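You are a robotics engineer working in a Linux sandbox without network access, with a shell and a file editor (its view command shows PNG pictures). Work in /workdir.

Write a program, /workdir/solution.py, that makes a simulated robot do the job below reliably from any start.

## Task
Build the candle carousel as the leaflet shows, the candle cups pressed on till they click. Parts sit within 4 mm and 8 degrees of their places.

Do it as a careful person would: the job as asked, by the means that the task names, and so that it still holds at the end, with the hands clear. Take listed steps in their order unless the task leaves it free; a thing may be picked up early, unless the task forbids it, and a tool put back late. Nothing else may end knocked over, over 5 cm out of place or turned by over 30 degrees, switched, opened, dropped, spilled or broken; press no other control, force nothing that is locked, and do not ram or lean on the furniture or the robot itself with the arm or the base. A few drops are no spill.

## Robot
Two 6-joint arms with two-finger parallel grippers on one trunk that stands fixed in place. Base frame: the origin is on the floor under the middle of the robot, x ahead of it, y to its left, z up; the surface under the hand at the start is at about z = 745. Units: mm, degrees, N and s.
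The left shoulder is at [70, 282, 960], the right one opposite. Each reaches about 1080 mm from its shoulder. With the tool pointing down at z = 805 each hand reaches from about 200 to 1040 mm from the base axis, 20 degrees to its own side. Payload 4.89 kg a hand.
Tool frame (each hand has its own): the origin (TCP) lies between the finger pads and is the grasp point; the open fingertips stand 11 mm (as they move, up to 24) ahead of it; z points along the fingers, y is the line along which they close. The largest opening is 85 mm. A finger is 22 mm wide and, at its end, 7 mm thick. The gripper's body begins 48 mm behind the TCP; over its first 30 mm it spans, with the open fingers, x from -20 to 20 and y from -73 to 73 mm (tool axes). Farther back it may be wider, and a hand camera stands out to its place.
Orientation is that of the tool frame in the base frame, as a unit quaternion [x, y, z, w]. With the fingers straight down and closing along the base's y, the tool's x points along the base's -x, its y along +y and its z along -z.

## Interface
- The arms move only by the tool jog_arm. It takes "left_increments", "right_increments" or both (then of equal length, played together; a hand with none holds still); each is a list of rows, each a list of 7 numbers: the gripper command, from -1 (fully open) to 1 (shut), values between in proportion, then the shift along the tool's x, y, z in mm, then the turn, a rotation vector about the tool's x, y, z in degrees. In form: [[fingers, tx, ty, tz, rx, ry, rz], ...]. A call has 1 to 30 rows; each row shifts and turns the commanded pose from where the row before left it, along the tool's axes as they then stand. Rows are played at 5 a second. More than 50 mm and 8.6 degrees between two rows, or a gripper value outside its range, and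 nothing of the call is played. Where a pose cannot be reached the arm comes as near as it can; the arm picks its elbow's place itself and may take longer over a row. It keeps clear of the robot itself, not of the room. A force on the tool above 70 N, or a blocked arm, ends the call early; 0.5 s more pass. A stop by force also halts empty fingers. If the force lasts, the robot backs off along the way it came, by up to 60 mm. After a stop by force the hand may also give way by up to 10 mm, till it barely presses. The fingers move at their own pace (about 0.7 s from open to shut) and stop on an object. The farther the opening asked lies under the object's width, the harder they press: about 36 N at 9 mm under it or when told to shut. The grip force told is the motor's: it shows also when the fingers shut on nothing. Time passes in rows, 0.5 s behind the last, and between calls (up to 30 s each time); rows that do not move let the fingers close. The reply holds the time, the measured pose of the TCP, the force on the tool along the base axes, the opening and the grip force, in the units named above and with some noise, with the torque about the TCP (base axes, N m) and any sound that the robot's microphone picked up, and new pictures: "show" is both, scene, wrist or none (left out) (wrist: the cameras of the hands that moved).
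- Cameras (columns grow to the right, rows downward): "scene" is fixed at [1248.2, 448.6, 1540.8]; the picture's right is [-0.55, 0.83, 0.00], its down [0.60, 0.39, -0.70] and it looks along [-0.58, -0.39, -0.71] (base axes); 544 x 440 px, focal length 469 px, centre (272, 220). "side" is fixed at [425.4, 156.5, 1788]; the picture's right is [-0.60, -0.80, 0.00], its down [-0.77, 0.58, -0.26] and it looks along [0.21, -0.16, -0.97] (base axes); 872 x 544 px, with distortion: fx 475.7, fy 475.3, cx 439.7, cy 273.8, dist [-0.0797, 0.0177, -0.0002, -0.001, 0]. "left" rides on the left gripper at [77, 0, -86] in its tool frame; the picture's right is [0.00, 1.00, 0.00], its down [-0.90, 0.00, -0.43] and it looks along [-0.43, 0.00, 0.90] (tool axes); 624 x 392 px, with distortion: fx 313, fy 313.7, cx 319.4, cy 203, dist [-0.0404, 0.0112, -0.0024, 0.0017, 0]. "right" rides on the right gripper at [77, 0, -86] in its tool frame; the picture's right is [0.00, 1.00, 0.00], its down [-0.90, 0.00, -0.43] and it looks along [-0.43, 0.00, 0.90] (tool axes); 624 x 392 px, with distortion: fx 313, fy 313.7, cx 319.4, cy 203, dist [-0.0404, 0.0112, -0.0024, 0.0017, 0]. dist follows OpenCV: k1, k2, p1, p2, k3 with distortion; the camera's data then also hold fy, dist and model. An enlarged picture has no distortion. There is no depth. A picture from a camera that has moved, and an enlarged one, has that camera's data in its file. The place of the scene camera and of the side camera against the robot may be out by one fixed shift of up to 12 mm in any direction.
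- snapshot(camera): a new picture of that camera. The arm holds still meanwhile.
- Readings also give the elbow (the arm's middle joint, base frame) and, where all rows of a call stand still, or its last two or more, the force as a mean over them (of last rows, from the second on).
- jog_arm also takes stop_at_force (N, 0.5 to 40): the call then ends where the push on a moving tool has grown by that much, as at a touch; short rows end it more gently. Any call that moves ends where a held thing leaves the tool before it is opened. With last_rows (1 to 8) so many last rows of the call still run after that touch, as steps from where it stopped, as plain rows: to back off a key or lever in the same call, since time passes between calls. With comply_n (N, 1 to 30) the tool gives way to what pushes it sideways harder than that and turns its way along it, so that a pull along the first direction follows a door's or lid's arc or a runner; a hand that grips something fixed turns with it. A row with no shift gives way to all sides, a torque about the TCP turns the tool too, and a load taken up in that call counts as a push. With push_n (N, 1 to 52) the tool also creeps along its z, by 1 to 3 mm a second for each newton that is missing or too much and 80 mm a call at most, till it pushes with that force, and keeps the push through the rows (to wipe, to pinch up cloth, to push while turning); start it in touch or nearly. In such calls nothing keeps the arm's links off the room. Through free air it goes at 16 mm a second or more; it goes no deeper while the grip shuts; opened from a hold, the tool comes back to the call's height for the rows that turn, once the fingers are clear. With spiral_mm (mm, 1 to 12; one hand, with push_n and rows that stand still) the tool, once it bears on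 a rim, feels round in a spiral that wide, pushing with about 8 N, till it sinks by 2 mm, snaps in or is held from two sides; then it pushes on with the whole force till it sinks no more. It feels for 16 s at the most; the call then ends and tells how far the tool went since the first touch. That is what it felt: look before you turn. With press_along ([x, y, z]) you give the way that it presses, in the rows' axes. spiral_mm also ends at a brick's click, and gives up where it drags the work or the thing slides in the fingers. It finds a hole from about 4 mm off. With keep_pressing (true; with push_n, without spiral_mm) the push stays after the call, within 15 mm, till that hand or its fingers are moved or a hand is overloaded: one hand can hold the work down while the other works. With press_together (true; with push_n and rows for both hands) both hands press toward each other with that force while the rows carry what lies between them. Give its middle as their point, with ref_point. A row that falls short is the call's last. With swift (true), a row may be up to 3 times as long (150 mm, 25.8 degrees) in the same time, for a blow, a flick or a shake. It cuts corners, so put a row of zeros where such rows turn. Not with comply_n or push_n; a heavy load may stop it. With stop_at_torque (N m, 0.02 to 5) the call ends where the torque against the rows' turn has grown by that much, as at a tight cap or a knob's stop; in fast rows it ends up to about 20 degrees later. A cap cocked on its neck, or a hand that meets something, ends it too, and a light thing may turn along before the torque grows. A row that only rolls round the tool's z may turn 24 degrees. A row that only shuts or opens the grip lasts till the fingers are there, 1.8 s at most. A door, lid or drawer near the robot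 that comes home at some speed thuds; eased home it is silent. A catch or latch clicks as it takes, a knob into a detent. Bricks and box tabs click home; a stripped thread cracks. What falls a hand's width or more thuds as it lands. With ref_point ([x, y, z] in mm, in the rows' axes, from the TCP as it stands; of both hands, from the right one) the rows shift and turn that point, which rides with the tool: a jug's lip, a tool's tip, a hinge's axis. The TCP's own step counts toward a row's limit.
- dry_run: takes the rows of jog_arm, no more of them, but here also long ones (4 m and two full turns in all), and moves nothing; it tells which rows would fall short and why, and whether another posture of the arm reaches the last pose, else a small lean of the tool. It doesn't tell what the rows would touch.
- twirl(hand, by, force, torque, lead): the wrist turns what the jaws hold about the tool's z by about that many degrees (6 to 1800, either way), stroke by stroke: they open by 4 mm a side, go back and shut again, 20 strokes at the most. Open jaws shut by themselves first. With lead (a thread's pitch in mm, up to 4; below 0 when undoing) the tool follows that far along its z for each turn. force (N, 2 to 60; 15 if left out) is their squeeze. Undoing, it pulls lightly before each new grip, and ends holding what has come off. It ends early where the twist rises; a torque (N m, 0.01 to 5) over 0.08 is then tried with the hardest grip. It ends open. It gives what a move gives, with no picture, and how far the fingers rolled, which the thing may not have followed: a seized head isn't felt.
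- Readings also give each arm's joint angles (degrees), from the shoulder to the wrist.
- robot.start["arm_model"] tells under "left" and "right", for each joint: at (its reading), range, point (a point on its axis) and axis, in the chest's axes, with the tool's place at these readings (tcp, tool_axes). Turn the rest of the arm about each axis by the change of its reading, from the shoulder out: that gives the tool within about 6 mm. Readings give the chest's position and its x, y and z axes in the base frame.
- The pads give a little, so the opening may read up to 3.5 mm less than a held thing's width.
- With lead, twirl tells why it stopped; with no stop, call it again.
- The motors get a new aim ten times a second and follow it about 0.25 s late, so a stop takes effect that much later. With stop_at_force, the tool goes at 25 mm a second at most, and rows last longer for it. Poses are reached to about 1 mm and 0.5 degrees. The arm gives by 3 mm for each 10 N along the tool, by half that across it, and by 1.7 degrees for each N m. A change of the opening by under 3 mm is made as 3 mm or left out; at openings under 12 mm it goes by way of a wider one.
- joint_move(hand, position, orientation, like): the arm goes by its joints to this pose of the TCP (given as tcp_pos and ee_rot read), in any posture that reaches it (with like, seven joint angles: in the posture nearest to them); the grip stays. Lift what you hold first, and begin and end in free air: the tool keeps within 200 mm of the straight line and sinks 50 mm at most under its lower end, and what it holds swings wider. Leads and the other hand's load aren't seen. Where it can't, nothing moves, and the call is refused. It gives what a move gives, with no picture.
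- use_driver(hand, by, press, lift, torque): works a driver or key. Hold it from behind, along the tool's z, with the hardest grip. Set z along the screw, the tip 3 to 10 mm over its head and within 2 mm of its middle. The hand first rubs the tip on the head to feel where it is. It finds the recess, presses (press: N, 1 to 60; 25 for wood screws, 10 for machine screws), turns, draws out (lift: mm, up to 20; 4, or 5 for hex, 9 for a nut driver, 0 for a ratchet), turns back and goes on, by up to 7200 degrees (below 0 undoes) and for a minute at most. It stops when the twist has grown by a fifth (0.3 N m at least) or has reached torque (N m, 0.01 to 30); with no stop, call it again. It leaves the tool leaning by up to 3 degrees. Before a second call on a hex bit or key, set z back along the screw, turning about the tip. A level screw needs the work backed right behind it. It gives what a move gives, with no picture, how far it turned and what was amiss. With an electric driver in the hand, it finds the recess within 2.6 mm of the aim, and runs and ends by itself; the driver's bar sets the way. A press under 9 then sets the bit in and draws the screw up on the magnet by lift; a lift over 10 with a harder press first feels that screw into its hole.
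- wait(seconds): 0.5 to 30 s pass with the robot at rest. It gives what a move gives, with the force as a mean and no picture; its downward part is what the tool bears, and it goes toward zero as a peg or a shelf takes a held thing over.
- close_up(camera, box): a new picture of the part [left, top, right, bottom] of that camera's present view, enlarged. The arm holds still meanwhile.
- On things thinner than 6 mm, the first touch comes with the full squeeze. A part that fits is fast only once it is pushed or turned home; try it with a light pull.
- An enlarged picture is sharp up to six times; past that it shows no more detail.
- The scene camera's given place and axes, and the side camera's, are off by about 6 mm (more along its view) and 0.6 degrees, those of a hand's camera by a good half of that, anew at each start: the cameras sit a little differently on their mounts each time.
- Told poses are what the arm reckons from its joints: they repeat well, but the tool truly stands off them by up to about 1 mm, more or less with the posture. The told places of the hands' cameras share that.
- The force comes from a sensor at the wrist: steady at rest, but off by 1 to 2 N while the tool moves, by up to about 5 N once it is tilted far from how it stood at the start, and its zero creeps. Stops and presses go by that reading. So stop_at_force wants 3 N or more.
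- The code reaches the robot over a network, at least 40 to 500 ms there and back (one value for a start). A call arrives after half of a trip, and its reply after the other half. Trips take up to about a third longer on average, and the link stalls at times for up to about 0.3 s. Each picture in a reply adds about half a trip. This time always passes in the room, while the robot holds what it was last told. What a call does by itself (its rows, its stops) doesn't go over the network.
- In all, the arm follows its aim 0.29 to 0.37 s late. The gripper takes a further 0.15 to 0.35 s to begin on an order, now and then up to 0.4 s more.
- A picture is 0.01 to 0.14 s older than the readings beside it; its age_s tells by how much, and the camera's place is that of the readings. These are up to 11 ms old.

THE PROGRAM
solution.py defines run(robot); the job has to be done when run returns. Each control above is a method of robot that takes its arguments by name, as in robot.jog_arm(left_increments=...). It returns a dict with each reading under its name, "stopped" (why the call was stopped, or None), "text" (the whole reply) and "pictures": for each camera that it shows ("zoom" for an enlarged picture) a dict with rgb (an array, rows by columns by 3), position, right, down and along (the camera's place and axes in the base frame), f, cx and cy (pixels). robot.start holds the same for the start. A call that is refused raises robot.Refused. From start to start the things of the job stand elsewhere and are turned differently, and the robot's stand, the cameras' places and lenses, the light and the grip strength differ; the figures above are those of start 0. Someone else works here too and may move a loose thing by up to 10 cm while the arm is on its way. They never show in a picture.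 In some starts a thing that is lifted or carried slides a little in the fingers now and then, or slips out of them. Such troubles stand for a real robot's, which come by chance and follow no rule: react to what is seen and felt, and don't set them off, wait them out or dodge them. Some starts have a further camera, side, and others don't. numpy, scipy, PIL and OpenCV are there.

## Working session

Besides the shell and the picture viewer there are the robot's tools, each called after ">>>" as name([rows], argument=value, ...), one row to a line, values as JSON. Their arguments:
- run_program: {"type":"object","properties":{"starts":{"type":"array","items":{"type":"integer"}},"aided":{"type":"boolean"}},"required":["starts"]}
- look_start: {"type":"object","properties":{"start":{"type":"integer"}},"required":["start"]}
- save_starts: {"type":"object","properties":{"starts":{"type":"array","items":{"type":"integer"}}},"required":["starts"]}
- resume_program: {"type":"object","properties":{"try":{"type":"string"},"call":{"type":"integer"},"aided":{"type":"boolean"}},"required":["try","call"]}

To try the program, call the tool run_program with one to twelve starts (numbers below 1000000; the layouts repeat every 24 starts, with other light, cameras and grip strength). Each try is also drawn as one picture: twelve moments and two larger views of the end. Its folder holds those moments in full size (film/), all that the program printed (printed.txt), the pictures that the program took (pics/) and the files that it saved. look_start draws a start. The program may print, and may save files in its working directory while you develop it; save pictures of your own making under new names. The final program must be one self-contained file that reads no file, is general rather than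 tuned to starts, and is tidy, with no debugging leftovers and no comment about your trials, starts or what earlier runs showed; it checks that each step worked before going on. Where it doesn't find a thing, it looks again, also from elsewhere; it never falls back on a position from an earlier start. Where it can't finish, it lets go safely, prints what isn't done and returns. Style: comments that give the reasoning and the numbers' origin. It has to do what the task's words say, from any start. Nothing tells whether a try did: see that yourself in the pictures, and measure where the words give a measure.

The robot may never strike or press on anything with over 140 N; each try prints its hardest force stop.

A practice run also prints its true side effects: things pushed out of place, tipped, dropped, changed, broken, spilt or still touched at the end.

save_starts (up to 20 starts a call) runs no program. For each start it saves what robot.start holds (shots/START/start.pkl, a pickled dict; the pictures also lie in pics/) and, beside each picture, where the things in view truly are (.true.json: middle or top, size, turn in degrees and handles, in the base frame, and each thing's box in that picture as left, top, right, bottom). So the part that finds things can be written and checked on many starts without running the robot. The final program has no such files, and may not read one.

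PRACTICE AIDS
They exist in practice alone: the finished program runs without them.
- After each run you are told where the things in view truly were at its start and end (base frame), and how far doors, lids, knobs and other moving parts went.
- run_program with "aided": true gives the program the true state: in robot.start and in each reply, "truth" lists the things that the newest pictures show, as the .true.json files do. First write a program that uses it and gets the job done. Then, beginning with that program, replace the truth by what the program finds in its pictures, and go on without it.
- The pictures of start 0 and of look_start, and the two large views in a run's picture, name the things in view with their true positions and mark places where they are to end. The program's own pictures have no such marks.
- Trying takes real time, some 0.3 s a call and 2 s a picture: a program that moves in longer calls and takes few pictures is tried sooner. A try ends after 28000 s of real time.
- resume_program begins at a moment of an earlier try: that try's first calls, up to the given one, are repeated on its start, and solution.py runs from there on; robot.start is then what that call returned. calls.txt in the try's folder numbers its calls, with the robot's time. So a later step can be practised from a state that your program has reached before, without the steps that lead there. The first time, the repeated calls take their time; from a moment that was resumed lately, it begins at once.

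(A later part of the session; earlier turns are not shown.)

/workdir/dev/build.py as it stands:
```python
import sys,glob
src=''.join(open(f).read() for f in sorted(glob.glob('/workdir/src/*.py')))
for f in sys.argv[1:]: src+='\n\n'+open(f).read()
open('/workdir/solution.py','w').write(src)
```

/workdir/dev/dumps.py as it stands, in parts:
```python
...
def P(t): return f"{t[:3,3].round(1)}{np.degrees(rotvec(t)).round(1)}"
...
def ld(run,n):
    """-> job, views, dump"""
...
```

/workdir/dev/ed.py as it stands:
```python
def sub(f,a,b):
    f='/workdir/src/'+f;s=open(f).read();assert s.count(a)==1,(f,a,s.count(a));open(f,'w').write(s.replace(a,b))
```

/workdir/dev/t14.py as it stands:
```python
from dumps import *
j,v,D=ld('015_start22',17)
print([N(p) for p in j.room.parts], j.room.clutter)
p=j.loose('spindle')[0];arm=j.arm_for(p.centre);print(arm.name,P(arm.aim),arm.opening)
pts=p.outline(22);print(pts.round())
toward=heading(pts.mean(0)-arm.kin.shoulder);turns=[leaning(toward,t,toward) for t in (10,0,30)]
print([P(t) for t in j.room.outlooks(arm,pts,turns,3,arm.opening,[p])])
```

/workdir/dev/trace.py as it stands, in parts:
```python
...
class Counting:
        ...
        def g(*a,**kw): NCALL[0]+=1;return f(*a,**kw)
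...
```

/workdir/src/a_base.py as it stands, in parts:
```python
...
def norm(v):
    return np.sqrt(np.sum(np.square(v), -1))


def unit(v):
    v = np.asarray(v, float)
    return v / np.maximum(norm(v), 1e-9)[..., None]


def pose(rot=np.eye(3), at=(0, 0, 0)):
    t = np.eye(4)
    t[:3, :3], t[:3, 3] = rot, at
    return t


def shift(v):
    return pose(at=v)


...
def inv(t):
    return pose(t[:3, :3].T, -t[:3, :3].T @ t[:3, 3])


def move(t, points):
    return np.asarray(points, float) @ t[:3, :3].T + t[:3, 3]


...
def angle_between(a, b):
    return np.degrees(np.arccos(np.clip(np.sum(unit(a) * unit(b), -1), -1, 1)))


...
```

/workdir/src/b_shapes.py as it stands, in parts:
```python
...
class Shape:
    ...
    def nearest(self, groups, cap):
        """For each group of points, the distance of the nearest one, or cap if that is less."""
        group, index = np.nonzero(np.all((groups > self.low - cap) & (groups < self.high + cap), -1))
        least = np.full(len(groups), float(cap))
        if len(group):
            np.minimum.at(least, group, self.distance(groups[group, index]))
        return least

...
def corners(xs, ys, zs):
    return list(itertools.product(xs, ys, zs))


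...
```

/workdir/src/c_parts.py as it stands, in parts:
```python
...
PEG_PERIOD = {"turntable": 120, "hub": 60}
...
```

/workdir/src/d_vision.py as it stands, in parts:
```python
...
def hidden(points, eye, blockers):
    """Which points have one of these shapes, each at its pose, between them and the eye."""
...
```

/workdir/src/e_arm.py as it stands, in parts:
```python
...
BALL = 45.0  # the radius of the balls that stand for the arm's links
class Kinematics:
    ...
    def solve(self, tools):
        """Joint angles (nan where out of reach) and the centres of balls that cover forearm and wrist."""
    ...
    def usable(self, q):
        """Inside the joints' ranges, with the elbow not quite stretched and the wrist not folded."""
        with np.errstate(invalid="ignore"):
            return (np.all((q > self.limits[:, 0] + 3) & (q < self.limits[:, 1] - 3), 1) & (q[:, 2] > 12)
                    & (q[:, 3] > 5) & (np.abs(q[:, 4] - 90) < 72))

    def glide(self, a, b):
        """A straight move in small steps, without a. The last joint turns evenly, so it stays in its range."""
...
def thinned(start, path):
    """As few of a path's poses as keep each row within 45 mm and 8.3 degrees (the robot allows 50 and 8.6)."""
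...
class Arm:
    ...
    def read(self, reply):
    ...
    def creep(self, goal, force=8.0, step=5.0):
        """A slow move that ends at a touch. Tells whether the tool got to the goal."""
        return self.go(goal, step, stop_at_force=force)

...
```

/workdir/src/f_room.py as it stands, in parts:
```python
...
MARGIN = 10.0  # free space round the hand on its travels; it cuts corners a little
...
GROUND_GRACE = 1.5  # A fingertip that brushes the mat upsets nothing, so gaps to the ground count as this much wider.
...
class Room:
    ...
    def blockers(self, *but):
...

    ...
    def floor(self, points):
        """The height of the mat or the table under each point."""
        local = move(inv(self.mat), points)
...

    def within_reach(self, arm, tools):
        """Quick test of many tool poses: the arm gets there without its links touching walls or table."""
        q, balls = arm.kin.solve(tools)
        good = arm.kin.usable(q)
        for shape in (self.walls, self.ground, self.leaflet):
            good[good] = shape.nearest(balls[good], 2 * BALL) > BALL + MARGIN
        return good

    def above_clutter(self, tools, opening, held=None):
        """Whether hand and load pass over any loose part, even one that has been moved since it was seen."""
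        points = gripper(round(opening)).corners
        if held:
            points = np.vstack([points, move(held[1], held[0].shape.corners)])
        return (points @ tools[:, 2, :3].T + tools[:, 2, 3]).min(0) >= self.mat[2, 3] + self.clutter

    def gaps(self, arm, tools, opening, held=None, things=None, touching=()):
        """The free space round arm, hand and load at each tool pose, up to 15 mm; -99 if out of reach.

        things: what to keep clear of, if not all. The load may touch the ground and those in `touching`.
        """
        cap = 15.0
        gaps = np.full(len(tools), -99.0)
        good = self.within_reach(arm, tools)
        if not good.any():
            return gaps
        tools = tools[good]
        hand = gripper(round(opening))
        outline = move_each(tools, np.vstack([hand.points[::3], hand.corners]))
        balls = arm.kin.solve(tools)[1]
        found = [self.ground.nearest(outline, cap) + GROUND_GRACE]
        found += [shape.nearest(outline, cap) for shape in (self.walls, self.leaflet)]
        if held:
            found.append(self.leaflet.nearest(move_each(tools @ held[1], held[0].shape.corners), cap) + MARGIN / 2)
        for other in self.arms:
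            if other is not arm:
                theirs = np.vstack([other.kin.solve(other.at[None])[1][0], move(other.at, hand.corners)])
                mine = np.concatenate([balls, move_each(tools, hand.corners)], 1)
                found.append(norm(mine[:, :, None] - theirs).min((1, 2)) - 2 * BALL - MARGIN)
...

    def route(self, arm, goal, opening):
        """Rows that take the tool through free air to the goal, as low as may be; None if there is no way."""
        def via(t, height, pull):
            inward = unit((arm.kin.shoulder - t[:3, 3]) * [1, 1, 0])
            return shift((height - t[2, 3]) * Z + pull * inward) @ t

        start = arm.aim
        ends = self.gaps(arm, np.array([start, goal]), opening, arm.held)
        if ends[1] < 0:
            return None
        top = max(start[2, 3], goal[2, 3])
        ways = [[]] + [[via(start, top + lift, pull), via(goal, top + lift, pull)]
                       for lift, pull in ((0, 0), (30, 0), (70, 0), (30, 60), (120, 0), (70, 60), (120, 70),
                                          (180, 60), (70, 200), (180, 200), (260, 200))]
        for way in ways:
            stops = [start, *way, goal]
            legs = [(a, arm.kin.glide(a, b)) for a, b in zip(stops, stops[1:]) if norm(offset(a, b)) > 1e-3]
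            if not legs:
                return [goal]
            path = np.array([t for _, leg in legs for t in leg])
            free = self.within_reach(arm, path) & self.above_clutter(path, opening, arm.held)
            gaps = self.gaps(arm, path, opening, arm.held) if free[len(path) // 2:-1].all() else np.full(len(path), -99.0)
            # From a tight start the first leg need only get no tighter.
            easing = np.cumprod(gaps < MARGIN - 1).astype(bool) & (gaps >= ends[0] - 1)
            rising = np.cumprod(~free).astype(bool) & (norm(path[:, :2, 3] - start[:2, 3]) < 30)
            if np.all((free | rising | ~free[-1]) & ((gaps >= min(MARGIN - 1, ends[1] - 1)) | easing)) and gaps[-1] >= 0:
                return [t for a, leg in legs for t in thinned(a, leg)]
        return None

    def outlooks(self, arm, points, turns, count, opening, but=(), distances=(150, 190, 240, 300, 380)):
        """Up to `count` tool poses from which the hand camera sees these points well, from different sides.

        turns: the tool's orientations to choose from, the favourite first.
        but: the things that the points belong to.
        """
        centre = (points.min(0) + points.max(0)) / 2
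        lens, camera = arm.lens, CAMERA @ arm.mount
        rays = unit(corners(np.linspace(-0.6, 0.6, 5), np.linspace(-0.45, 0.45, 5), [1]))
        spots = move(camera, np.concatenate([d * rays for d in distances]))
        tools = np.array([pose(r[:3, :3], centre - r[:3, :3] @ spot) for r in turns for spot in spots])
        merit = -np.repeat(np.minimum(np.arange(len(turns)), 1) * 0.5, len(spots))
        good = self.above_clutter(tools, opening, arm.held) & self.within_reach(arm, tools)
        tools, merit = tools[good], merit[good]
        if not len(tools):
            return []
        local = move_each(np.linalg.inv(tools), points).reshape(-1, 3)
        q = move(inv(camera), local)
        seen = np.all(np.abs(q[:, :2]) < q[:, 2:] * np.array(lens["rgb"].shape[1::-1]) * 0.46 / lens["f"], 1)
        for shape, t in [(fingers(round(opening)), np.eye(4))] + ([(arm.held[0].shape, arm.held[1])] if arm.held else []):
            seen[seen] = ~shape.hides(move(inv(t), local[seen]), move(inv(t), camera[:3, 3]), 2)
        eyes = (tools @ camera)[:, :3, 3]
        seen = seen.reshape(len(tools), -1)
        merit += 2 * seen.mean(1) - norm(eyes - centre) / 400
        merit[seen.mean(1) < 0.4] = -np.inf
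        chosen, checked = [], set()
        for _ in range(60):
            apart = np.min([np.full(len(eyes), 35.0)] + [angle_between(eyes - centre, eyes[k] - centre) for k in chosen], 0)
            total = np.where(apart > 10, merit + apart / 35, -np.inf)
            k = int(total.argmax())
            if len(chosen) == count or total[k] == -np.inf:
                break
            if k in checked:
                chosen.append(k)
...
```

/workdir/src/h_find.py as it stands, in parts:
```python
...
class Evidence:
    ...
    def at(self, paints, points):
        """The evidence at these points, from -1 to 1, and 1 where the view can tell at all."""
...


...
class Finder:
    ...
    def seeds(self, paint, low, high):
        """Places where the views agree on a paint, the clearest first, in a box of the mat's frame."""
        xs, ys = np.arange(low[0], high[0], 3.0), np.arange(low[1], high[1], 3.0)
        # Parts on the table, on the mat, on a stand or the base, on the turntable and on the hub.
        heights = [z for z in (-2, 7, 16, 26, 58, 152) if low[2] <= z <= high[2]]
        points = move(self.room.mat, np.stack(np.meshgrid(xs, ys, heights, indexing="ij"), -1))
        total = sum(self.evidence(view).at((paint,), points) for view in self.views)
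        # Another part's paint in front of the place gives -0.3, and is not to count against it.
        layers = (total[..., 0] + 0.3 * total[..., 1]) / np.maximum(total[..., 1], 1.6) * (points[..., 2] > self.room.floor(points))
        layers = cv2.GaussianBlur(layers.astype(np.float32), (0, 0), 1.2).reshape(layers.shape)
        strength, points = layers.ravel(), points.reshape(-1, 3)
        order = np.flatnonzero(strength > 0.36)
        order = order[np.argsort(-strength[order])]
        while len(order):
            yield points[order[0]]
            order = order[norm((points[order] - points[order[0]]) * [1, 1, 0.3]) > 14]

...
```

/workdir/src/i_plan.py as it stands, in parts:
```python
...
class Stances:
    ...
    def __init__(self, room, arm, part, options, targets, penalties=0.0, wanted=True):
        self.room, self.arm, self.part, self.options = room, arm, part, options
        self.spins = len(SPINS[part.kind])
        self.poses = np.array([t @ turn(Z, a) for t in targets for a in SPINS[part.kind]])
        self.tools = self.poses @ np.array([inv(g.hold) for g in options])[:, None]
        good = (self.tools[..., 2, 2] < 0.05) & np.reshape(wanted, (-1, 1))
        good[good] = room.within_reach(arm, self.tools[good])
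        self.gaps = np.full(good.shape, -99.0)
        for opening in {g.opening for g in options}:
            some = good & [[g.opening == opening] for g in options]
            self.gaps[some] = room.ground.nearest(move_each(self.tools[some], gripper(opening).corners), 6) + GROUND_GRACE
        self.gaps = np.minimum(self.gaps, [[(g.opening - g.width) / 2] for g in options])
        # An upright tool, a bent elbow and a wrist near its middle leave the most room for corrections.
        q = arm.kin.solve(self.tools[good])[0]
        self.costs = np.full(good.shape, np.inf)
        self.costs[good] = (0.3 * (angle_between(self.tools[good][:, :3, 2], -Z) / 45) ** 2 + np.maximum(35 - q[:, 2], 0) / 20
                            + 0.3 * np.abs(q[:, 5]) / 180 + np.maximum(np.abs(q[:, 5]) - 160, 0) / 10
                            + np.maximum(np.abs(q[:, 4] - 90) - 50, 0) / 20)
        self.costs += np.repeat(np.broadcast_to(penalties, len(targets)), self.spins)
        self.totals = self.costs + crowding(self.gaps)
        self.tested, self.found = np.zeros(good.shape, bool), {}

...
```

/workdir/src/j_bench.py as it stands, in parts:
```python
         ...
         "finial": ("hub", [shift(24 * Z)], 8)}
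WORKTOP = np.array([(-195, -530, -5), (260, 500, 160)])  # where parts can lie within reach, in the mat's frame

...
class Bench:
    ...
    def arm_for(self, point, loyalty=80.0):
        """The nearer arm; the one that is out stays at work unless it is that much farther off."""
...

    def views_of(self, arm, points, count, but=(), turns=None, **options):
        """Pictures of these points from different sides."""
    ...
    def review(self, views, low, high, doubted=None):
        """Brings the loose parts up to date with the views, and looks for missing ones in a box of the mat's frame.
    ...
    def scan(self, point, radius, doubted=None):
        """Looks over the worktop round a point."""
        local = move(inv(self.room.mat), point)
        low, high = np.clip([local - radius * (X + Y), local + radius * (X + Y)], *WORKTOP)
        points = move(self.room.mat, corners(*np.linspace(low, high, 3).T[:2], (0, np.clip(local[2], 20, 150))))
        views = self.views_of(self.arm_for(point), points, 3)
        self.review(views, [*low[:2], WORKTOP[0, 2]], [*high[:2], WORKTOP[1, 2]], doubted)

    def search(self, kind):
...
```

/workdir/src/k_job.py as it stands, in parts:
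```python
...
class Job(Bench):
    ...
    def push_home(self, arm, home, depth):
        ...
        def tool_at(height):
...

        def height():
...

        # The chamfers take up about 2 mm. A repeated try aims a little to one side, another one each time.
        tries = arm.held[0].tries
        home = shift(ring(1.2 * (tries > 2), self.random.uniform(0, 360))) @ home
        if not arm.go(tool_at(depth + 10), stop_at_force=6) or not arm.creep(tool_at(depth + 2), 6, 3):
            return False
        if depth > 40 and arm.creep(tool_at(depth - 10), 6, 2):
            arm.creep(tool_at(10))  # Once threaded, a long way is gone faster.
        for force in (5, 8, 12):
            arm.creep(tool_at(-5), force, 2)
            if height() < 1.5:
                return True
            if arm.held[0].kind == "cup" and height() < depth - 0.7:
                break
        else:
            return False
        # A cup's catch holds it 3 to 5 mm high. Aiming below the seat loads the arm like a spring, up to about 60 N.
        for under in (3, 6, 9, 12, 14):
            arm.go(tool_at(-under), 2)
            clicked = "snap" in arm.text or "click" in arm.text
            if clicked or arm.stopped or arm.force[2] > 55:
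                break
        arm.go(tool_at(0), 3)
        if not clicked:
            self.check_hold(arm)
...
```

```bash
cd /workdir/dev && export OMP_NUM_THREADS=1 OPENBLAS_NUM_THREADS=1; cat > t15.py <<'E'
from dumps import *
for n in map(int,sys.argv[2:]):
    j,v,D=ld(sys.argv[1],n);arm=j.active;room=j.room;goal=D['goal'];op=max(D['opening'] or 0,arm.opening)
    t0=time.time();r=room.route(arm,goal,op)
    print(n,arm.name,P(arm.aim),P(goal),'q',arm.kin.solve(np.array([arm.aim,goal]))[0].round().tolist(),'gaps',room.gaps(arm,np.array([arm.aim,goal]),op,arm.held),'route',r and len(r),'%.2fs'%(time.time()-t0))
    if not r:
        path=np.array(arm.kin.glide(arm.aim,goal));q,b=arm.kin.solve(path)
        print('  usable',arm.kin.usable(q).astype(int));print('  walls',room.walls.nearest(b,90).round()); print('  gaps',room.gaps(arm,path,op,arm.held).round()); print('  clutter',room.above_clutter(path,op,arm.held).astype(int))
E
python3 t15.py 015_start8 17 19 21 24 32 35 48
```

```text
17 left [536.2 434.2 852.7][ -3.  150.    0.8] [618.6 429.2 854.7][-121.9 -116.7  -15.6] q [[-24.0, 12.0, 145.0, 185.0, 80.0, -19.0], [-8.0, 22.0, 112.0, 136.0, 105.0, -101.0]] gaps [15. 15.] route None 0.15s
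  usable [1 1 1 1 1 1 1 1 1 1 1 1 1 1 1 1 1 1 1 1 1 1 1 1 1 1 1 1 1 1 1 1 1]
  walls [85. 79. 73. 66. 60. 53. 47. 40. 34. 31. 32. 33. 34. 35. 36. 37. 38. 39. 40. 41. 42. 43. 44. 45. 47. 48. 49. 50. 51. 52. 53. 54. 55.]
  gaps [ 15.  15.  15.  15.  15. -99. -99. -99. -99. -99. -99. -99. -99. -99. -99. -99. -99. -99. -99. -99. -99. -99. -99. -99. -99. -99. -99. -99. -99. -99. -99. -99.  15.]
  clutter [1 1 1 1 1 1 1 1 1 1 1 1 1 1 1 1 1 1 1 1 1 1 1 1 1 1 1 1 1 1 1 1 1]
19 left [536.2 434.2 852.7][ -3.  150.    0.8] [626.4 369.3 892.6][ -3.3 170.    0.3] q [[-24.0, 12.0, 145.0, 185.0, 80.0, -19.0], [-9.0, 16.0, 115.0, 141.0, 89.0, -7.0]] gaps [15. 15.] route None 0.06s
  usable [1 1 1 1 1 1 1 1 1 1]
  walls [73. 55. 36. 33. 37. 40. 44. 48. 52. 56.]
  gaps [ 15. -99. -99. -99. -99. -99. -99. -99. -99.  15.]
  clutter [1 1 1 1 1 1 1 1 1 1]
21 left [385.1 427.4 872.8][ -3.3 170.    0.3] [615.7 439.3 847.8][-48.3 143.6  13.1] q [[-29.0, -19.0, 152.0, 142.0, 85.0, -27.0], [-10.0, 22.0, 128.0, 177.0, 103.0, 24.0]] gaps [15. 15.] route None 0.13s
  usable [1 1 1 1 1 1 1 1 1 1 1 1 1 1 1 1 1 1 1 1 1]
  walls [90. 90. 90. 90. 90. 90. 90. 90. 87. 77. 66. 56. 47. 49. 50. 51. 52. 53. 55. 56. 58.]
  gaps [ 15.  15.  15.  15.  15.  15.  15.  15.  15.  15.  15.  15. -99. -99. -99. -99. -99. -99. -99.  15.  15.]
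  clutter [1 1 1 1 1 1 1 1 1 1 1 1 1 1 1 1 1 1 1 1 1]
24 left [617.4 430.2 854.7][-123.8 -115.4  -16.2] [538.6 395.5 935.8][  3.  150.   -0.8] q [[-9.0, 22.0, 112.0, 137.0, 104.0, -103.0], [-19.0, -3.0, 140.0, 165.0, 80.0, -19.0]] gaps [-99.  15.] route None 0.09s
  usable [1 1 1 1 1 1 1 1 1 1 1 1 1 1 1 1 1 1 1 1 1 1 1 1 1 1 1 1 1 1 1 1 1 1]
  walls [54. 54. 53. 53. 52. 52. 52. 51. 51. 50. 50. 49. 49. 48. 48. 47. 47. 46. 46. 46. 45. 45. 44. 44. 44. 43. 43. 47. 53. 59. 64. 70. 76. 81.]
  gaps [-99. -99. -99. -99. -99. -99. -99. -99. -99. -99. -99. -99. -99. -99. -99. -99. -99. -99. -99. -99. -99. -99. -99. -99. -99. -99. -99. -99. -99.  15.  15.  15.  15.
  15.]
  clutter [1 1 1 1 1 1 1 1 1 1 1 1 1 1 1 1 1 1 1 1 1 1 1 1 1 1 1 1 1 1 1 1 1 1]
32 left [648.7 349.  970.4][ -0.1 180.   -0. ] [556.1 444.1 937.4][ -0.1 150.1  -4.6] q [[-6.0, 16.0, 97.0, 113.0, 90.0, -6.0], [-27.0, -1.0, 137.0, 162.0, 74.0, -23.0]] gaps [15. 15.] route None 0.11s
  usable [1 1 1 1 1 1 1 1 1 1 1 1 1 1]
  walls [63. 57. 51. 46. 41. 36. 31. 26. 21. 17. 28. 44. 61. 68.]
  gaps [ 15.  15. -99. -99. -99. -99. -99. -99. -99. -99. -99. -99.  15.  15.]
  clutter [1 1 1 1 1 1 1 1 1 1 1 1 1 1]
35 left [539.4 385.9 901.2][ -0.1 150.   -2.2] [814.8 359.4 970.7][   0.1 -180.    -0. ] q [[-17.0, 3.0, 142.0, 173.0, 80.0, -15.0], [-6.0, 38.0, 64.0, 102.0, 90.0, -6.0]] gaps [15. 15.] route None 0.08s
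  usable [1 1 1 1 1 1 1 1 1 1 1 1 1 1 1 1 1 1 1 1 1 1]
  walls [59. 45. 45. 45. 45. 45. 46. 46. 47. 47. 48. 48. 49. 50. 51. 52. 53. 53. 54. 55. 56. 57.]
  gaps [ 15. -99. -99. -99. -99. -99. -99. -99. -99. -99. -99. -99. -99. -99. -99. -99. -99. -99. -99.  15.  15.  15.]
  clutter [1 1 1 1 1 1 1 1 1 1 1 1 1 1 1 1 1 1 1 1 1 1]
48 left [696.6 362.  970.3][ -0.1 179.9   0. ] [550.  369.4 900.9][ -0.1 150.1  -3.4] q [[-7.0, 22.0, 89.0, 111.0, 90.0, -7.0], [-15.0, 5.0, 140.0, 173.0, 80.0, -12.0]] gaps [15. 15.] route None 0.11s
  usable [1 1 1 1 1 1 1 1 1 1 1 1 1]
  walls [57. 56. 55. 55. 54. 54. 54. 53. 53. 53. 53. 53. 62.]
  gaps [ 15.  15.  15. -99. -99. -99. -99. -99. -99. -99. -99. -99.  15.]
  clutter [1 1 1 1 1 1 1 1 1 1 1 1 1]
```

```bash
cd /workdir/dev && export OMP_NUM_THREADS=1 OPENBLAS_NUM_THREADS=1; python3 - <<'E'
from ed import sub
import re
s=open('/workdir/src/f_room.py').read()
a=s.index('    def within_reach');b=s.index('    def above_clutter')
s=s[:a]+'''    def elbow_room(self, arm, tools):
        """Quick test of many tool poses: the free space between the arm's links and walls, table and leaflet."""
        q, balls = arm.kin.solve(tools)
        good = arm.kin.usable(q)
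        gaps = np.full(len(tools), -99.0)
        gaps[good] = np.min([shape.nearest(balls[good], 2 * BALL) for shape in (self.walls, self.ground, self.leaflet)], 0) - BALL
        return gaps

'''+s[b:]
a=s.index('    def route');b=s.index('    def outlooks')
s=s[:a]+'''    def free_leg(self, arm, a, b, opening):
        """Rows for a straight move through free air, or None. Near an end that is low or tight, the way may be so too."""
        path = np.array([a, *arm.kin.glide(a, b)])
        low = ~self.above_clutter(path, opening, arm.held)
        if np.any(low & (norm(path[:, :2, 3] - a[:2, 3]) > 30) & (norm(path[:, :2, 3] - b[:2, 3]) > 30)):
            return None
        for measure in (lambda: self.elbow_room(arm, path), lambda: self.gaps(arm, path, opening, arm.held)):
            gaps = measure()
            rising, sinking = (np.cumprod(g < MARGIN - 1).astype(bool) & (g >= max(g[0], -20) - 1) for g in (gaps, gaps[::-1]))
            if not np.all(((gaps >= MARGIN - 1) | rising | sinking[::-1])[2:]):
                return None
        return thinned(a, list(path[1:]))

    def route(self, arm, goal, opening):
        """Rows that take the tool through free air to the goal, as directly as may be; None if there is no way.

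        A detour has a corner near each end: higher up, drawn toward the shoulder, or farther from the walls.
        """
        def detours(t):
            back = unit((arm.kin.shoulder - t[:3, 3]) * [1, 1, 0])
            inward = -self.mat[:3, 1] * np.sign(move(inv(self.mat), t[:3, 3])[1])
            lifts = max(arm.aim[2, 3], goal[2, 3]) - t[2, 3] + np.array([0, 30, 70, 120, 180, 260])
            moves = np.array(corners([0, *lifts], (0, 60, 200), (0, 60, 140))) @ [Z, back, inward]
            vias = np.array([shift(m) @ t for m in np.unique(moves, axis=0)])
            vias = vias[self.above_clutter(vias, opening, arm.held) & (self.elbow_room(arm, vias) > MARGIN)]
            return vias[self.gaps(arm, vias, opening, arm.held) >= MARGIN]

        if self.gaps(arm, goal[None], opening, arm.held)[0] < 0:
            return None
        direct = self.free_leg(arm, arm.aim, goal, opening)
        if direct:
            return direct
        firsts, lasts = detours(arm.aim), detours(goal)
        a, b = firsts[:, None, :3, 3], lasts[None, :, :3, 3]
        lengths = norm(a - arm.aim[:3, 3]) + norm(b - a) + norm(goal[:3, 3] - b)
        first_leg = functools.lru_cache(None)(lambda i: self.free_leg(arm, arm.aim, firsts[i], opening))
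        last_leg = functools.lru_cache(None)(lambda k: self.free_leg(arm, lasts[k], goal, opening))
        for _ in range(150):
            if not np.isfinite(lengths).any():
                break
            i, k = np.unravel_index(lengths.argmin(), lengths.shape)
            if not first_leg(i):
                lengths[i] = np.inf
            elif not last_leg(k):
                lengths[:, k] = np.inf
            elif middle := self.free_leg(arm, firsts[i], lasts[k], opening):
                return first_leg(i) + middle + last_leg(k)
            else:  # Ways close to a blocked one are likely to be blocked too.
                lengths += 50 * (norm(a - a[i]) < 50) + 50 * (norm(b - b[:, k]) < 50)
                lengths[i, k] = np.inf
        return None

'''+s[b:]
a=s.index('        chosen, checked = [], set()')
s=s[:a]+'''        chosen, checked, blockers = [], np.zeros(len(tools), bool), self.blockers(*but)
        while len(chosen) < count and np.isfinite(merit).any():
            apart = np.min([np.full(len(eyes), 35.0)] + [angle_between(eyes - centre, eyes[k] - centre) for k in chosen], 0)
            merit[apart < 10] = -np.inf
            order = [k for k in np.argsort(-merit - apart / 35) if np.isfinite(merit[k])]
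            if order and checked[order[0]]:
                chosen.append(order[0])
                continue
            some = [k for k in order if not checked[k]][:8]  # The slow tests are run on the best few alone.
            checked[some] = True
            for k, gap in zip(some, self.gaps(arm, tools[some], opening, arm.held)):
                merit[k] -= np.inf if gap < MARGIN else 2 * np.mean(seen[k] & hidden(points, eyes[k], blockers))
        return [tools[k] for k in chosen]
'''
open('/workdir/src/f_room.py','w').write(s)
sub('f_room.py','''        gaps = np.full(len(tools), -99.0)
        good = self.within_reach(arm, tools)
        if not good.any():''','''        gaps = self.elbow_room(arm, tools)
        good = gaps > -99
        if not good.any():''')
sub('f_room.py','found = [self.ground.nearest(outline, cap) + GROUND_GRACE]','found = [gaps[good], self.ground.nearest(outline, cap) + GROUND_GRACE]')
sub('f_room.py','& self.within_reach(arm, tools)','& (self.elbow_room(arm, tools) > MARGIN)')
sub('i_plan.py','good[good] = room.within_reach(arm, self.tools[good])','good[good] = room.elbow_room(arm, self.tools[good]) > MARGIN')
sub('h_find.py','''        # Parts on the table, on the mat, on a stand or the base, on the turntable and on the hub.
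        heights = [z for z in (-2, 7, 16, 26, 58, 152) if low[2] <= z <= high[2]]
        points = move(self.room.mat, np.stack(np.meshgrid(xs, ys, heights, indexing="ij"), -1))
        total = sum(self.evidence(view).at((paint,), points) for view in self.views)
        # Another part's paint in front of the place gives -0.3, and is not to count against it.
        layers = (total[..., 0] + 0.3 * total[..., 1]) / np.maximum(total[..., 1], 1.6) * (points[..., 2] > self.room.floor(points))
''','''        # Parts lie on the table, the mat, a stand or the base, or on a disc of the carousel.
        discs = [part.pose[:3, 3] for part in self.room.parts if part.parent and part.kind in PEG_PERIOD]
        heights = [-2, 7, 16, 26] + [disc[2] - self.room.mat[2, 3] + 13 for disc in discs]
        points = move(self.room.mat, np.stack(np.meshgrid(xs, ys, heights, indexing="ij"), -1))
        borne = points[..., 2] > self.room.floor(points)
        for k, disc in enumerate(discs, 4):
            borne[:, :, k] = norm(points[:, :, k] - disc) < 90
        total = sum((self.evidence(view).at((paint,), points) for view in self.views), np.zeros((*borne.shape, 2)))
        # Another part's paint in front of the place gives -0.3, and is not to count against it.
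        layers = (total[..., 0] + 0.3 * total[..., 1]) / np.maximum(total[..., 1], 1.6) * borne
''')
sub('j_bench.py','WORKTOP = np.array([(-195, -530, -5), (260, 500, 160)])','WORKTOP = np.array([(-195, -530), (260, 500)])')
sub('j_bench.py','''        low, high = np.clip([local - radius * (X + Y), local + radius * (X + Y)], *WORKTOP)
        points = move(self.room.mat, corners(*np.linspace(low, high, 3).T[:2], (0, np.clip(local[2], 20, 150))))
        views = self.views_of(self.arm_for(point), points, 3)
        self.review(views, [*low[:2], WORKTOP[0, 2]], [*high[:2], WORKTOP[1, 2]], doubted)
''','''        middle = np.clip(local[:2], *WORKTOP)
        low, high = np.clip([middle - radius, middle + radius], *WORKTOP)
        points = move(self.room.mat, corners(*np.linspace(low, high, 3).T, (0, np.clip(local[2], 20, 150))))
        self.review(self.views_of(self.arm_for(point), points, 3), low, high, doubted)
''')
sub('k_job.py','''        for force in (5, 8, 12):
            arm.creep(tool_at(-5), force, 2)
            if height() < 1.5:
                return True
            if arm.held[0].kind == "cup" and height() < depth - 0.7:
                break
        else:
            return False
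''','''        if arm.held[0].kind != "cup":
            for force in (5, 8, 12):
                arm.creep(tool_at(-5), force, 2)
                if height() < 1.5:
                    return True
            return False
        arm.creep(tool_at(-5), 5, 2)
        if height() > depth + 0.5:
            return False
''')
E
sed -i 's/room.above_clutter(path,op,arm.held).astype(int))/room.above_clutter(path,op,arm.held).astype(int))/' t15.py; python3 t15.py 015_start8 17 19 21 24 32 35 48; python3 t14.py | tail -1
```

```text
17 left [536.2 434.2 852.7][ -3.  150.    0.8] [618.6 429.2 854.7][-121.9 -116.7  -15.6] q [[-24.0, 12.0, 145.0, 185.0, 80.0, -19.0], [-8.0, 22.0, 112.0, 136.0, 105.0, -101.0]] gaps [15.   10.34] route 22 0.14s
19 left [536.2 434.2 852.7][ -3.  150.    0.8] [626.4 369.3 892.6][ -3.3 170.    0.3] q [[-24.0, 12.0, 145.0, 185.0, 80.0, -19.0], [-9.0, 16.0, 115.0, 141.0, 89.0, -7.0]] gaps [15.   10.63] route 6 0.07s
21 left [385.1 427.4 872.8][ -3.3 170.    0.3] [615.7 439.3 847.8][-48.3 143.6  13.1] q [[-29.0, -19.0, 152.0, 142.0, 85.0, -27.0], [-10.0, 22.0, 128.0, 177.0, 103.0, 24.0]] gaps [15.   12.72] route 12 0.10s
24 left [617.4 430.2 854.7][-123.8 -115.4  -16.2] [538.6 395.5 935.8][  3.  150.   -0.8] q [[-9.0, 22.0, 112.0, 137.0, 104.0, -103.0], [-19.0, -3.0, 140.0, 165.0, 80.0, -19.0]] gaps [ 9.24 15.  ] route 24 0.12s
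32 left [648.7 349.  970.4][ -0.1 180.   -0. ] [556.1 444.1 937.4][ -0.1 150.1  -4.6] q [[-6.0, 16.0, 97.0, 113.0, 90.0, -6.0], [-27.0, -1.0, 137.0, 162.0, 74.0, -23.0]] gaps [15. 15.] route 12 0.13s
35 left [539.4 385.9 901.2][ -0.1 150.   -2.2] [814.8 359.4 970.7][   0.1 -180.    -0. ] q [[-17.0, 3.0, 142.0, 173.0, 80.0, -15.0], [-6.0, 38.0, 64.0, 102.0, 90.0, -6.0]] gaps [15.   12.41] route 13 0.08s
48 left [696.6 362.  970.3][ -0.1 179.9   0. ] [550.  369.4 900.9][ -0.1 150.1  -3.4] q [[-7.0, 22.0, 89.0, 111.0, 90.0, -7.0], [-15.0, 5.0, 140.0, 173.0, 80.0, -12.0]] gaps [12.27 15.  ] route 10 0.07s
['[ 764.4 -310.8  962. ][-31.5 167.2   2.8]', '[ 641.3 -192.8 1061. ][-31.5 167.2   2.8]', '[544.9 -20.7 970.7][-27.9 147.7   7.5]']
```

```bash
cd /workdir && python3 dev/build.py dev/trace.py && python3 -c "import ast;ast.parse(open('solution.py').read())"
```

```text
(no output)
```

>>> run_program(starts=[22,1,3,19])

```text
start 22: the program ran to its end; ended at 1033 s after 551 calls; force stops 0; side effects: none; picture: runs/016_start22/film.png
truly, at the start (base frame, mm): chime candle middle [767.0, 158.0, 782.0], turned 140.0 degrees; chime candle middle [686.0, -83.0, 782.0], turned -107.0 degrees; chime candle middle [879.0, 256.0, 782.0], turned -154.0 degrees; spindle middle [766.0, -144.0, 824.0], turned -90.0 degrees; turntable middle [748.0, 377.0, 766.0], turned 54.0 degrees; fir tree middle [670.0, -126.0, 778.0], turned -151.0 degrees; fir tree middle [670.0, -261.0, 778.0], turned -104.0 degrees; fir tree middle [913.0, -257.0, 778.0], turned -105.0 degrees; fan hub middle [768.0, -334.0, 770.0], turned 22.0 degrees; fan vane middle [665.0, 31.0, 760.0], turned 71.0 degrees; fan vane middle [669.0, 110.0, 760.0], turned -3.0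 degrees; fan vane middle [886.0, 357.0, 760.0], turned -176.0 degrees; fan vane middle [871.0, -232.0, 760.0], turned -86.0 degrees; fan vane middle [657.0, -346.0, 760.0], turned 101.0 degrees; fan vane middle [907.0, -377.0, 760.0], turned -57.0 degrees; finial middle [792.0, -428.0, 770.0], turned -120.0 degrees
truly, at the end (base frame, mm): chime candle middle [768.0, 158.0, 782.0], turned 140.0 degrees; chime candle middle [669.0, -149.0, 782.0], turned -97.0 degrees; chime candle middle [879.0, 256.0, 782.0], turned -154.0 degrees; spindle middle [812.0, -12.0, 842.0], turned -85.0 degrees; turntable middle [812.0, -12.0, 812.0], turned 141.0 degrees; fir tree middle [833.0, 13.0, 830.0], turned -157.0 degrees; fir tree middle [780.0, -7.0, 831.0], turned -96.0 degrees; fir tree middle [824.0, -43.0, 830.0], turned -28.0 degrees; fan hub middle [768.0, -334.0, 770.0], turned 22.0 degrees; fan vane middle [665.0, 31.0, 760.0], turned 71.0 degrees; fan vane middle [669.0, 110.0, 760.0], turned -3.0 degrees; fan vane middle [887.0, 357.0, 760.0], turned -176.0 degrees; fan vane middle [871.0, -232.0, 760.0], turned -86.0 degrees; fan vane middle [657.0, -346.0, 760.0], turned 101.0 degrees; fan vane middle [907.0, -377.0, 760.0], turned -57.0 degrees; finial middle [792.0, -428.0, 770.0], turned -120.0 degrees
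Not done, as row 6 steps farther than a row can; nothing moved. Not in the carousel: 3 x candle, 1 x hub, 6 x vane, 1 x finial.

start 1: the program ran to its end; ended at 1126 s after 630 calls; force stops 0; side effects: none; picture: runs/016_start1/film.png
truly, at the start (base frame, mm): chime candle middle [766.0, 267.0, 782.0], turned 10.0 degrees; chime candle middle [793.0, 131.0, 782.0], turned 172.0 degrees; chime candle middle [728.0, 161.0, 782.0], turned -169.0 degrees; spindle middle [766.0, -144.0, 824.0], turned -90.0 degrees; turntable middle [680.0, 353.0, 766.0], turned -166.0 degrees; fir tree middle [685.0, 120.0, 778.0], turned 167.0 degrees; fir tree middle [687.0, -221.0, 778.0], turned 44.0 degrees; fir tree middle [732.0, -261.0, 778.0], turned 51.0 degrees; fan hub middle [698.0, -406.0, 770.0], turned -114.0 degrees; fan vane middle [959.0, 272.0, 751.0], turned 78.0 degrees; fan vane middle [869.0, 140.0, 760.0], turned 54.0 degrees; fan vane middle [815.0, 324.0, 760.0], turned 84.0 degrees; fan vane middle [755.0, -308.0, 760.0], turned 0.0 degrees; fan vane middle [862.0, -180.0, 764.0], turned -70.0 degrees; fan vane middle [816.0, -389.0, 760.0], turned 30.0 degrees; finial middle [928.0, -180.0, 770.0], turned 163.0 degrees
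truly, at the end (base frame, mm): chime candle middle [883.0, -9.0, 809.0], turned 0.0 degrees; chime candle middle [773.0, -73.0, 809.0], turned -166.0 degrees; chime candle middle [772.0, 55.0, 809.0], turned -167.0 degrees; spindle middle [811.0, -9.0, 842.0], turned -78.0 degrees; turntable middle [811.0, -9.0, 812.0], turned 151.0 degrees; fir tree middle [827.0, 20.0, 830.0], turned -161.0 degrees; fir tree middle [778.0, -10.0, 831.0], turned 50.0 degrees; fir tree middle [828.0, -37.0, 830.0], turned 10.0 degrees; fan hub middle [813.0, -8.0, 910.0], turned -90.0 degrees; fan vane middle [959.0, 272.0, 751.0], turned 78.0 degrees; fan vane middle [869.0, 140.0, 760.0], turned 54.0 degrees; fan vane middle [813.0, 57.0, 904.0], turned 90.0 degrees; fan vane middle [870.0, 24.0, 903.0], turned 30.0 degrees; fan vane middle [862.0, -180.0, 764.0], turned -70.0 degrees; fan vane middle [870.0, -42.0, 906.0], turned -30.0 degrees; finial middle [928.0, -180.0, 770.0], turned 163.0 degrees
Setback: a vane lies where no grasp gets at it.
Setback: a vane lies where no grasp gets at it.
Setback: a vane lies where no grasp gets at it.
Setback: a vane lies where no grasp gets at it.
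Setback: a vane lies where no grasp gets at it.
Setback: a vane lies where no grasp gets at it.
Setback: a vane lies where no grasp gets at it.
Setback: a vane lies where no grasp gets at it.
Setback: a vane lies where no grasp gets at it.
Setback: a vane lies where no grasp gets at it.
Setback: a vane lies where no grasp gets at it.
Setback: a vane lies where no grasp gets at it.
Setback: a vane lies where no grasp gets at it.
Setback: a vane lies where no grasp gets at it.
Setback: a vane lies where no grasp gets at it.
Not done, as the tries for the next part are used up. Not in the carousel: 3 x vane, 1 x finial.

start 3: the program ran to its end; ended at 1116 s after 649 calls; force stops 0; side effects: none; picture: runs/016_start3/film.png
truly, at the start (base frame, mm): chime candle middle [630.0, 75.0, 773.0], turned -120.0 degrees; chime candle middle [694.0, 20.0, 782.0], turned -3.0 degrees; chime candle middle [677.0, 261.0, 782.0], turned 38.0 degrees; spindle middle [766.0, -144.0, 824.0], turned -90.0 degrees; turntable middle [683.0, 398.0, 766.0], turned -39.0 degrees; fir tree middle [656.0, -158.0, 778.0], turned 31.0 degrees; fir tree middle [714.0, -168.0, 778.0], turned -72.0 degrees; fir tree middle [695.0, -208.0, 778.0], turned -171.0 degrees; fan hub middle [800.0, -424.0, 770.0], turned 103.0 degrees; fan vane middle [840.0, 320.0, 760.0], turned 20.0 degrees; fan vane middle [831.0, 127.0, 766.0], turned 25.0 degrees; fan vane middle [943.0, 317.0, 757.0], turned -40.0 degrees; fan vane middle [677.0, -340.0, 760.0], turned -42.0 degrees; fan vane middle [692.0, -433.0, 758.0], turned -17.0 degrees; fan vane middle [793.0, -335.0, 760.0], turned -169.0 degrees; finial middle [768.0, -261.0, 770.0], turned -7.0 degrees
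truly, at the end (base frame, mm): chime candle middle [774.0, -76.0, 809.0], turned -132.0 degrees; chime candle middle [884.0, -11.0, 809.0], turned -17.0 degrees; chime candle middle [774.0, 52.0, 809.0], turned 31.0 degrees; spindle middle [812.0, -12.0, 842.0], turned -84.0 degrees; turntable middle [812.0, -12.0, 812.0], turned -90.0 degrees; fir tree middle [829.0, -40.0, 830.0], turned 116.0 degrees; fir tree middle [829.0, 17.0, 830.0], turned -70.0 degrees; fir tree middle [779.0, -12.0, 831.0], turned -157.0 degrees; fan hub middle [814.0, -12.0, 910.0], turned 151.0 degrees; fan vane middle [815.0, -78.0, 904.0], turned -89.0 degrees; fan vane middle [831.0, 126.0, 766.0], turned 24.0 degrees; fan vane middle [943.0, 317.0, 757.0], turned -40.0 degrees; fan vane middle [870.0, 22.0, 905.0], turned 31.0 degrees; fan vane middle [871.0, -44.0, 903.0], turned -29.0 degrees; fan vane middle [793.0, -335.0, 760.0], turned -169.0 degrees; finial middle [768.0, -261.0, 770.0], turned -7.0 degrees
Setback: a cup is no longer where it was.
Setback: a vane lies where no grasp gets at it.
Setback: a vane lies where no grasp gets at it.
Setback: a vane lies where no grasp gets at it.
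Setback: a vane lies where no grasp gets at it.
Setback: a vane lies where no grasp gets at it.
Setback: a vane lies where no grasp gets at it.
Setback: a vane lies where no grasp gets at it.
Setback: a vane lies where no grasp gets at it.
Setback: a vane lies where no grasp gets at it.
Setback: a vane lies where no grasp gets at it.
Setback: a vane lies where no grasp gets at it.
Setback: a vane lies where no grasp gets at it.
Setback: a vane lies where no grasp gets at it.
Setback: a vane lies where no grasp gets at it.
Setback: a vane lies where no grasp gets at it.
Not done, as the tries for the next part are used up. Not in the carousel: 3 x vane, 1 x finial.

start 19: the program ran to its end; ended at 1488 s after 760 calls; force stops 0; side effects: none; picture: runs/016_start19/film.png
truly, at the start (base frame, mm): chime candle middle [852.0, 340.0, 782.0], turned 33.0 degrees; chime candle middle [747.0, 398.0, 782.0], turned -95.0 degrees; chime candle middle [948.0, 130.0, 773.0], turned 58.0 degrees; spindle middle [766.0, -144.0, 824.0], turned -90.0 degrees; turntable middle [662.0, 371.0, 766.0], turned 68.0 degrees; fir tree middle [673.0, -96.0, 778.0], turned -167.0 degrees; fir tree middle [951.0, -255.0, 769.0], turned -170.0 degrees; fir tree middle [863.0, -394.0, 778.0], turned 40.0 degrees; fan hub middle [724.0, -318.0, 770.0], turned 103.0 degrees; fan vane middle [715.0, 146.0, 765.0], turned 150.0 degrees; fan vane middle [852.0, 247.0, 764.0], turned -110.0 degrees; fan vane middle [949.0, 205.0, 754.0], turned -101.0 degrees; fan vane middle [864.0, -160.0, 771.0], turned 0.0 degrees; fan vane middle [777.0, -212.0, 760.0], turned -42.0 degrees; fan vane middle [875.0, -324.0, 760.0], turned 177.0 degrees; finial middle [645.0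, -239.0, 770.0], turned 172.0 degrees
truly, at the end (base frame, mm): chime candle middle [771.0, -75.0, 809.0], turned 2.0 degrees; chime candle middle [883.0, -12.0, 809.0], turned -100.0 degrees; chime candle middle [773.0, 54.0, 809.0], turned -86.0 degrees; spindle middle [810.0, -11.0, 842.0], turned -85.0 degrees; turntable middle [810.0, -11.0, 812.0], turned 148.0 degrees; fir tree middle [826.0, -40.0, 830.0], turned -100.0 degrees; fir tree middle [777.0, -10.0, 831.0], turned 179.0 degrees; fir tree middle [828.0, 17.0, 830.0], turned 92.0 degrees; fan hub middle [812.0, -11.0, 910.0], turned 148.0 degrees; fan vane middle [814.0, 55.0, 905.0], turned 89.0 degrees; fan vane middle [852.0, 247.0, 764.0], turned -110.0 degrees; fan vane middle [949.0, 204.0, 754.0], turned -100.0 degrees; fan vane middle [868.0, -45.0, 905.0], turned -32.0 degrees; fan vane middle [870.0, 21.0, 903.0], turned 28.0 degrees; fan vane middle [875.0, -324.0, 760.0], turned 177.0 degrees; finial middle [645.0, -239.0, 770.0], turned 172.0 degrees
Setback: a vane lies where no grasp gets at it.
Setback: a vane lies where no grasp gets at it.
Setback: a vane lies where no grasp gets at it.
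Setback: a vane lies where no grasp gets at it.
Setback: a vane lies where no grasp gets at it.
Setback: a vane lies where no grasp gets at it.
Setback: a vane lies where no grasp gets at it.
Setback: a vane lies where no grasp gets at it.
Setback: a vane lies where no grasp gets at it.
Setback: a vane lies where no grasp gets at it.
Setback: a vane lies where no grasp gets at it.
Setback: a vane lies where no grasp gets at it.
Setback: a vane lies where no grasp gets at it.
Setback: a vane lies where no grasp gets at it.
Not done, as the tries for the next part are used up. Not in the carousel: 3 x vane, 1 x finial.
```

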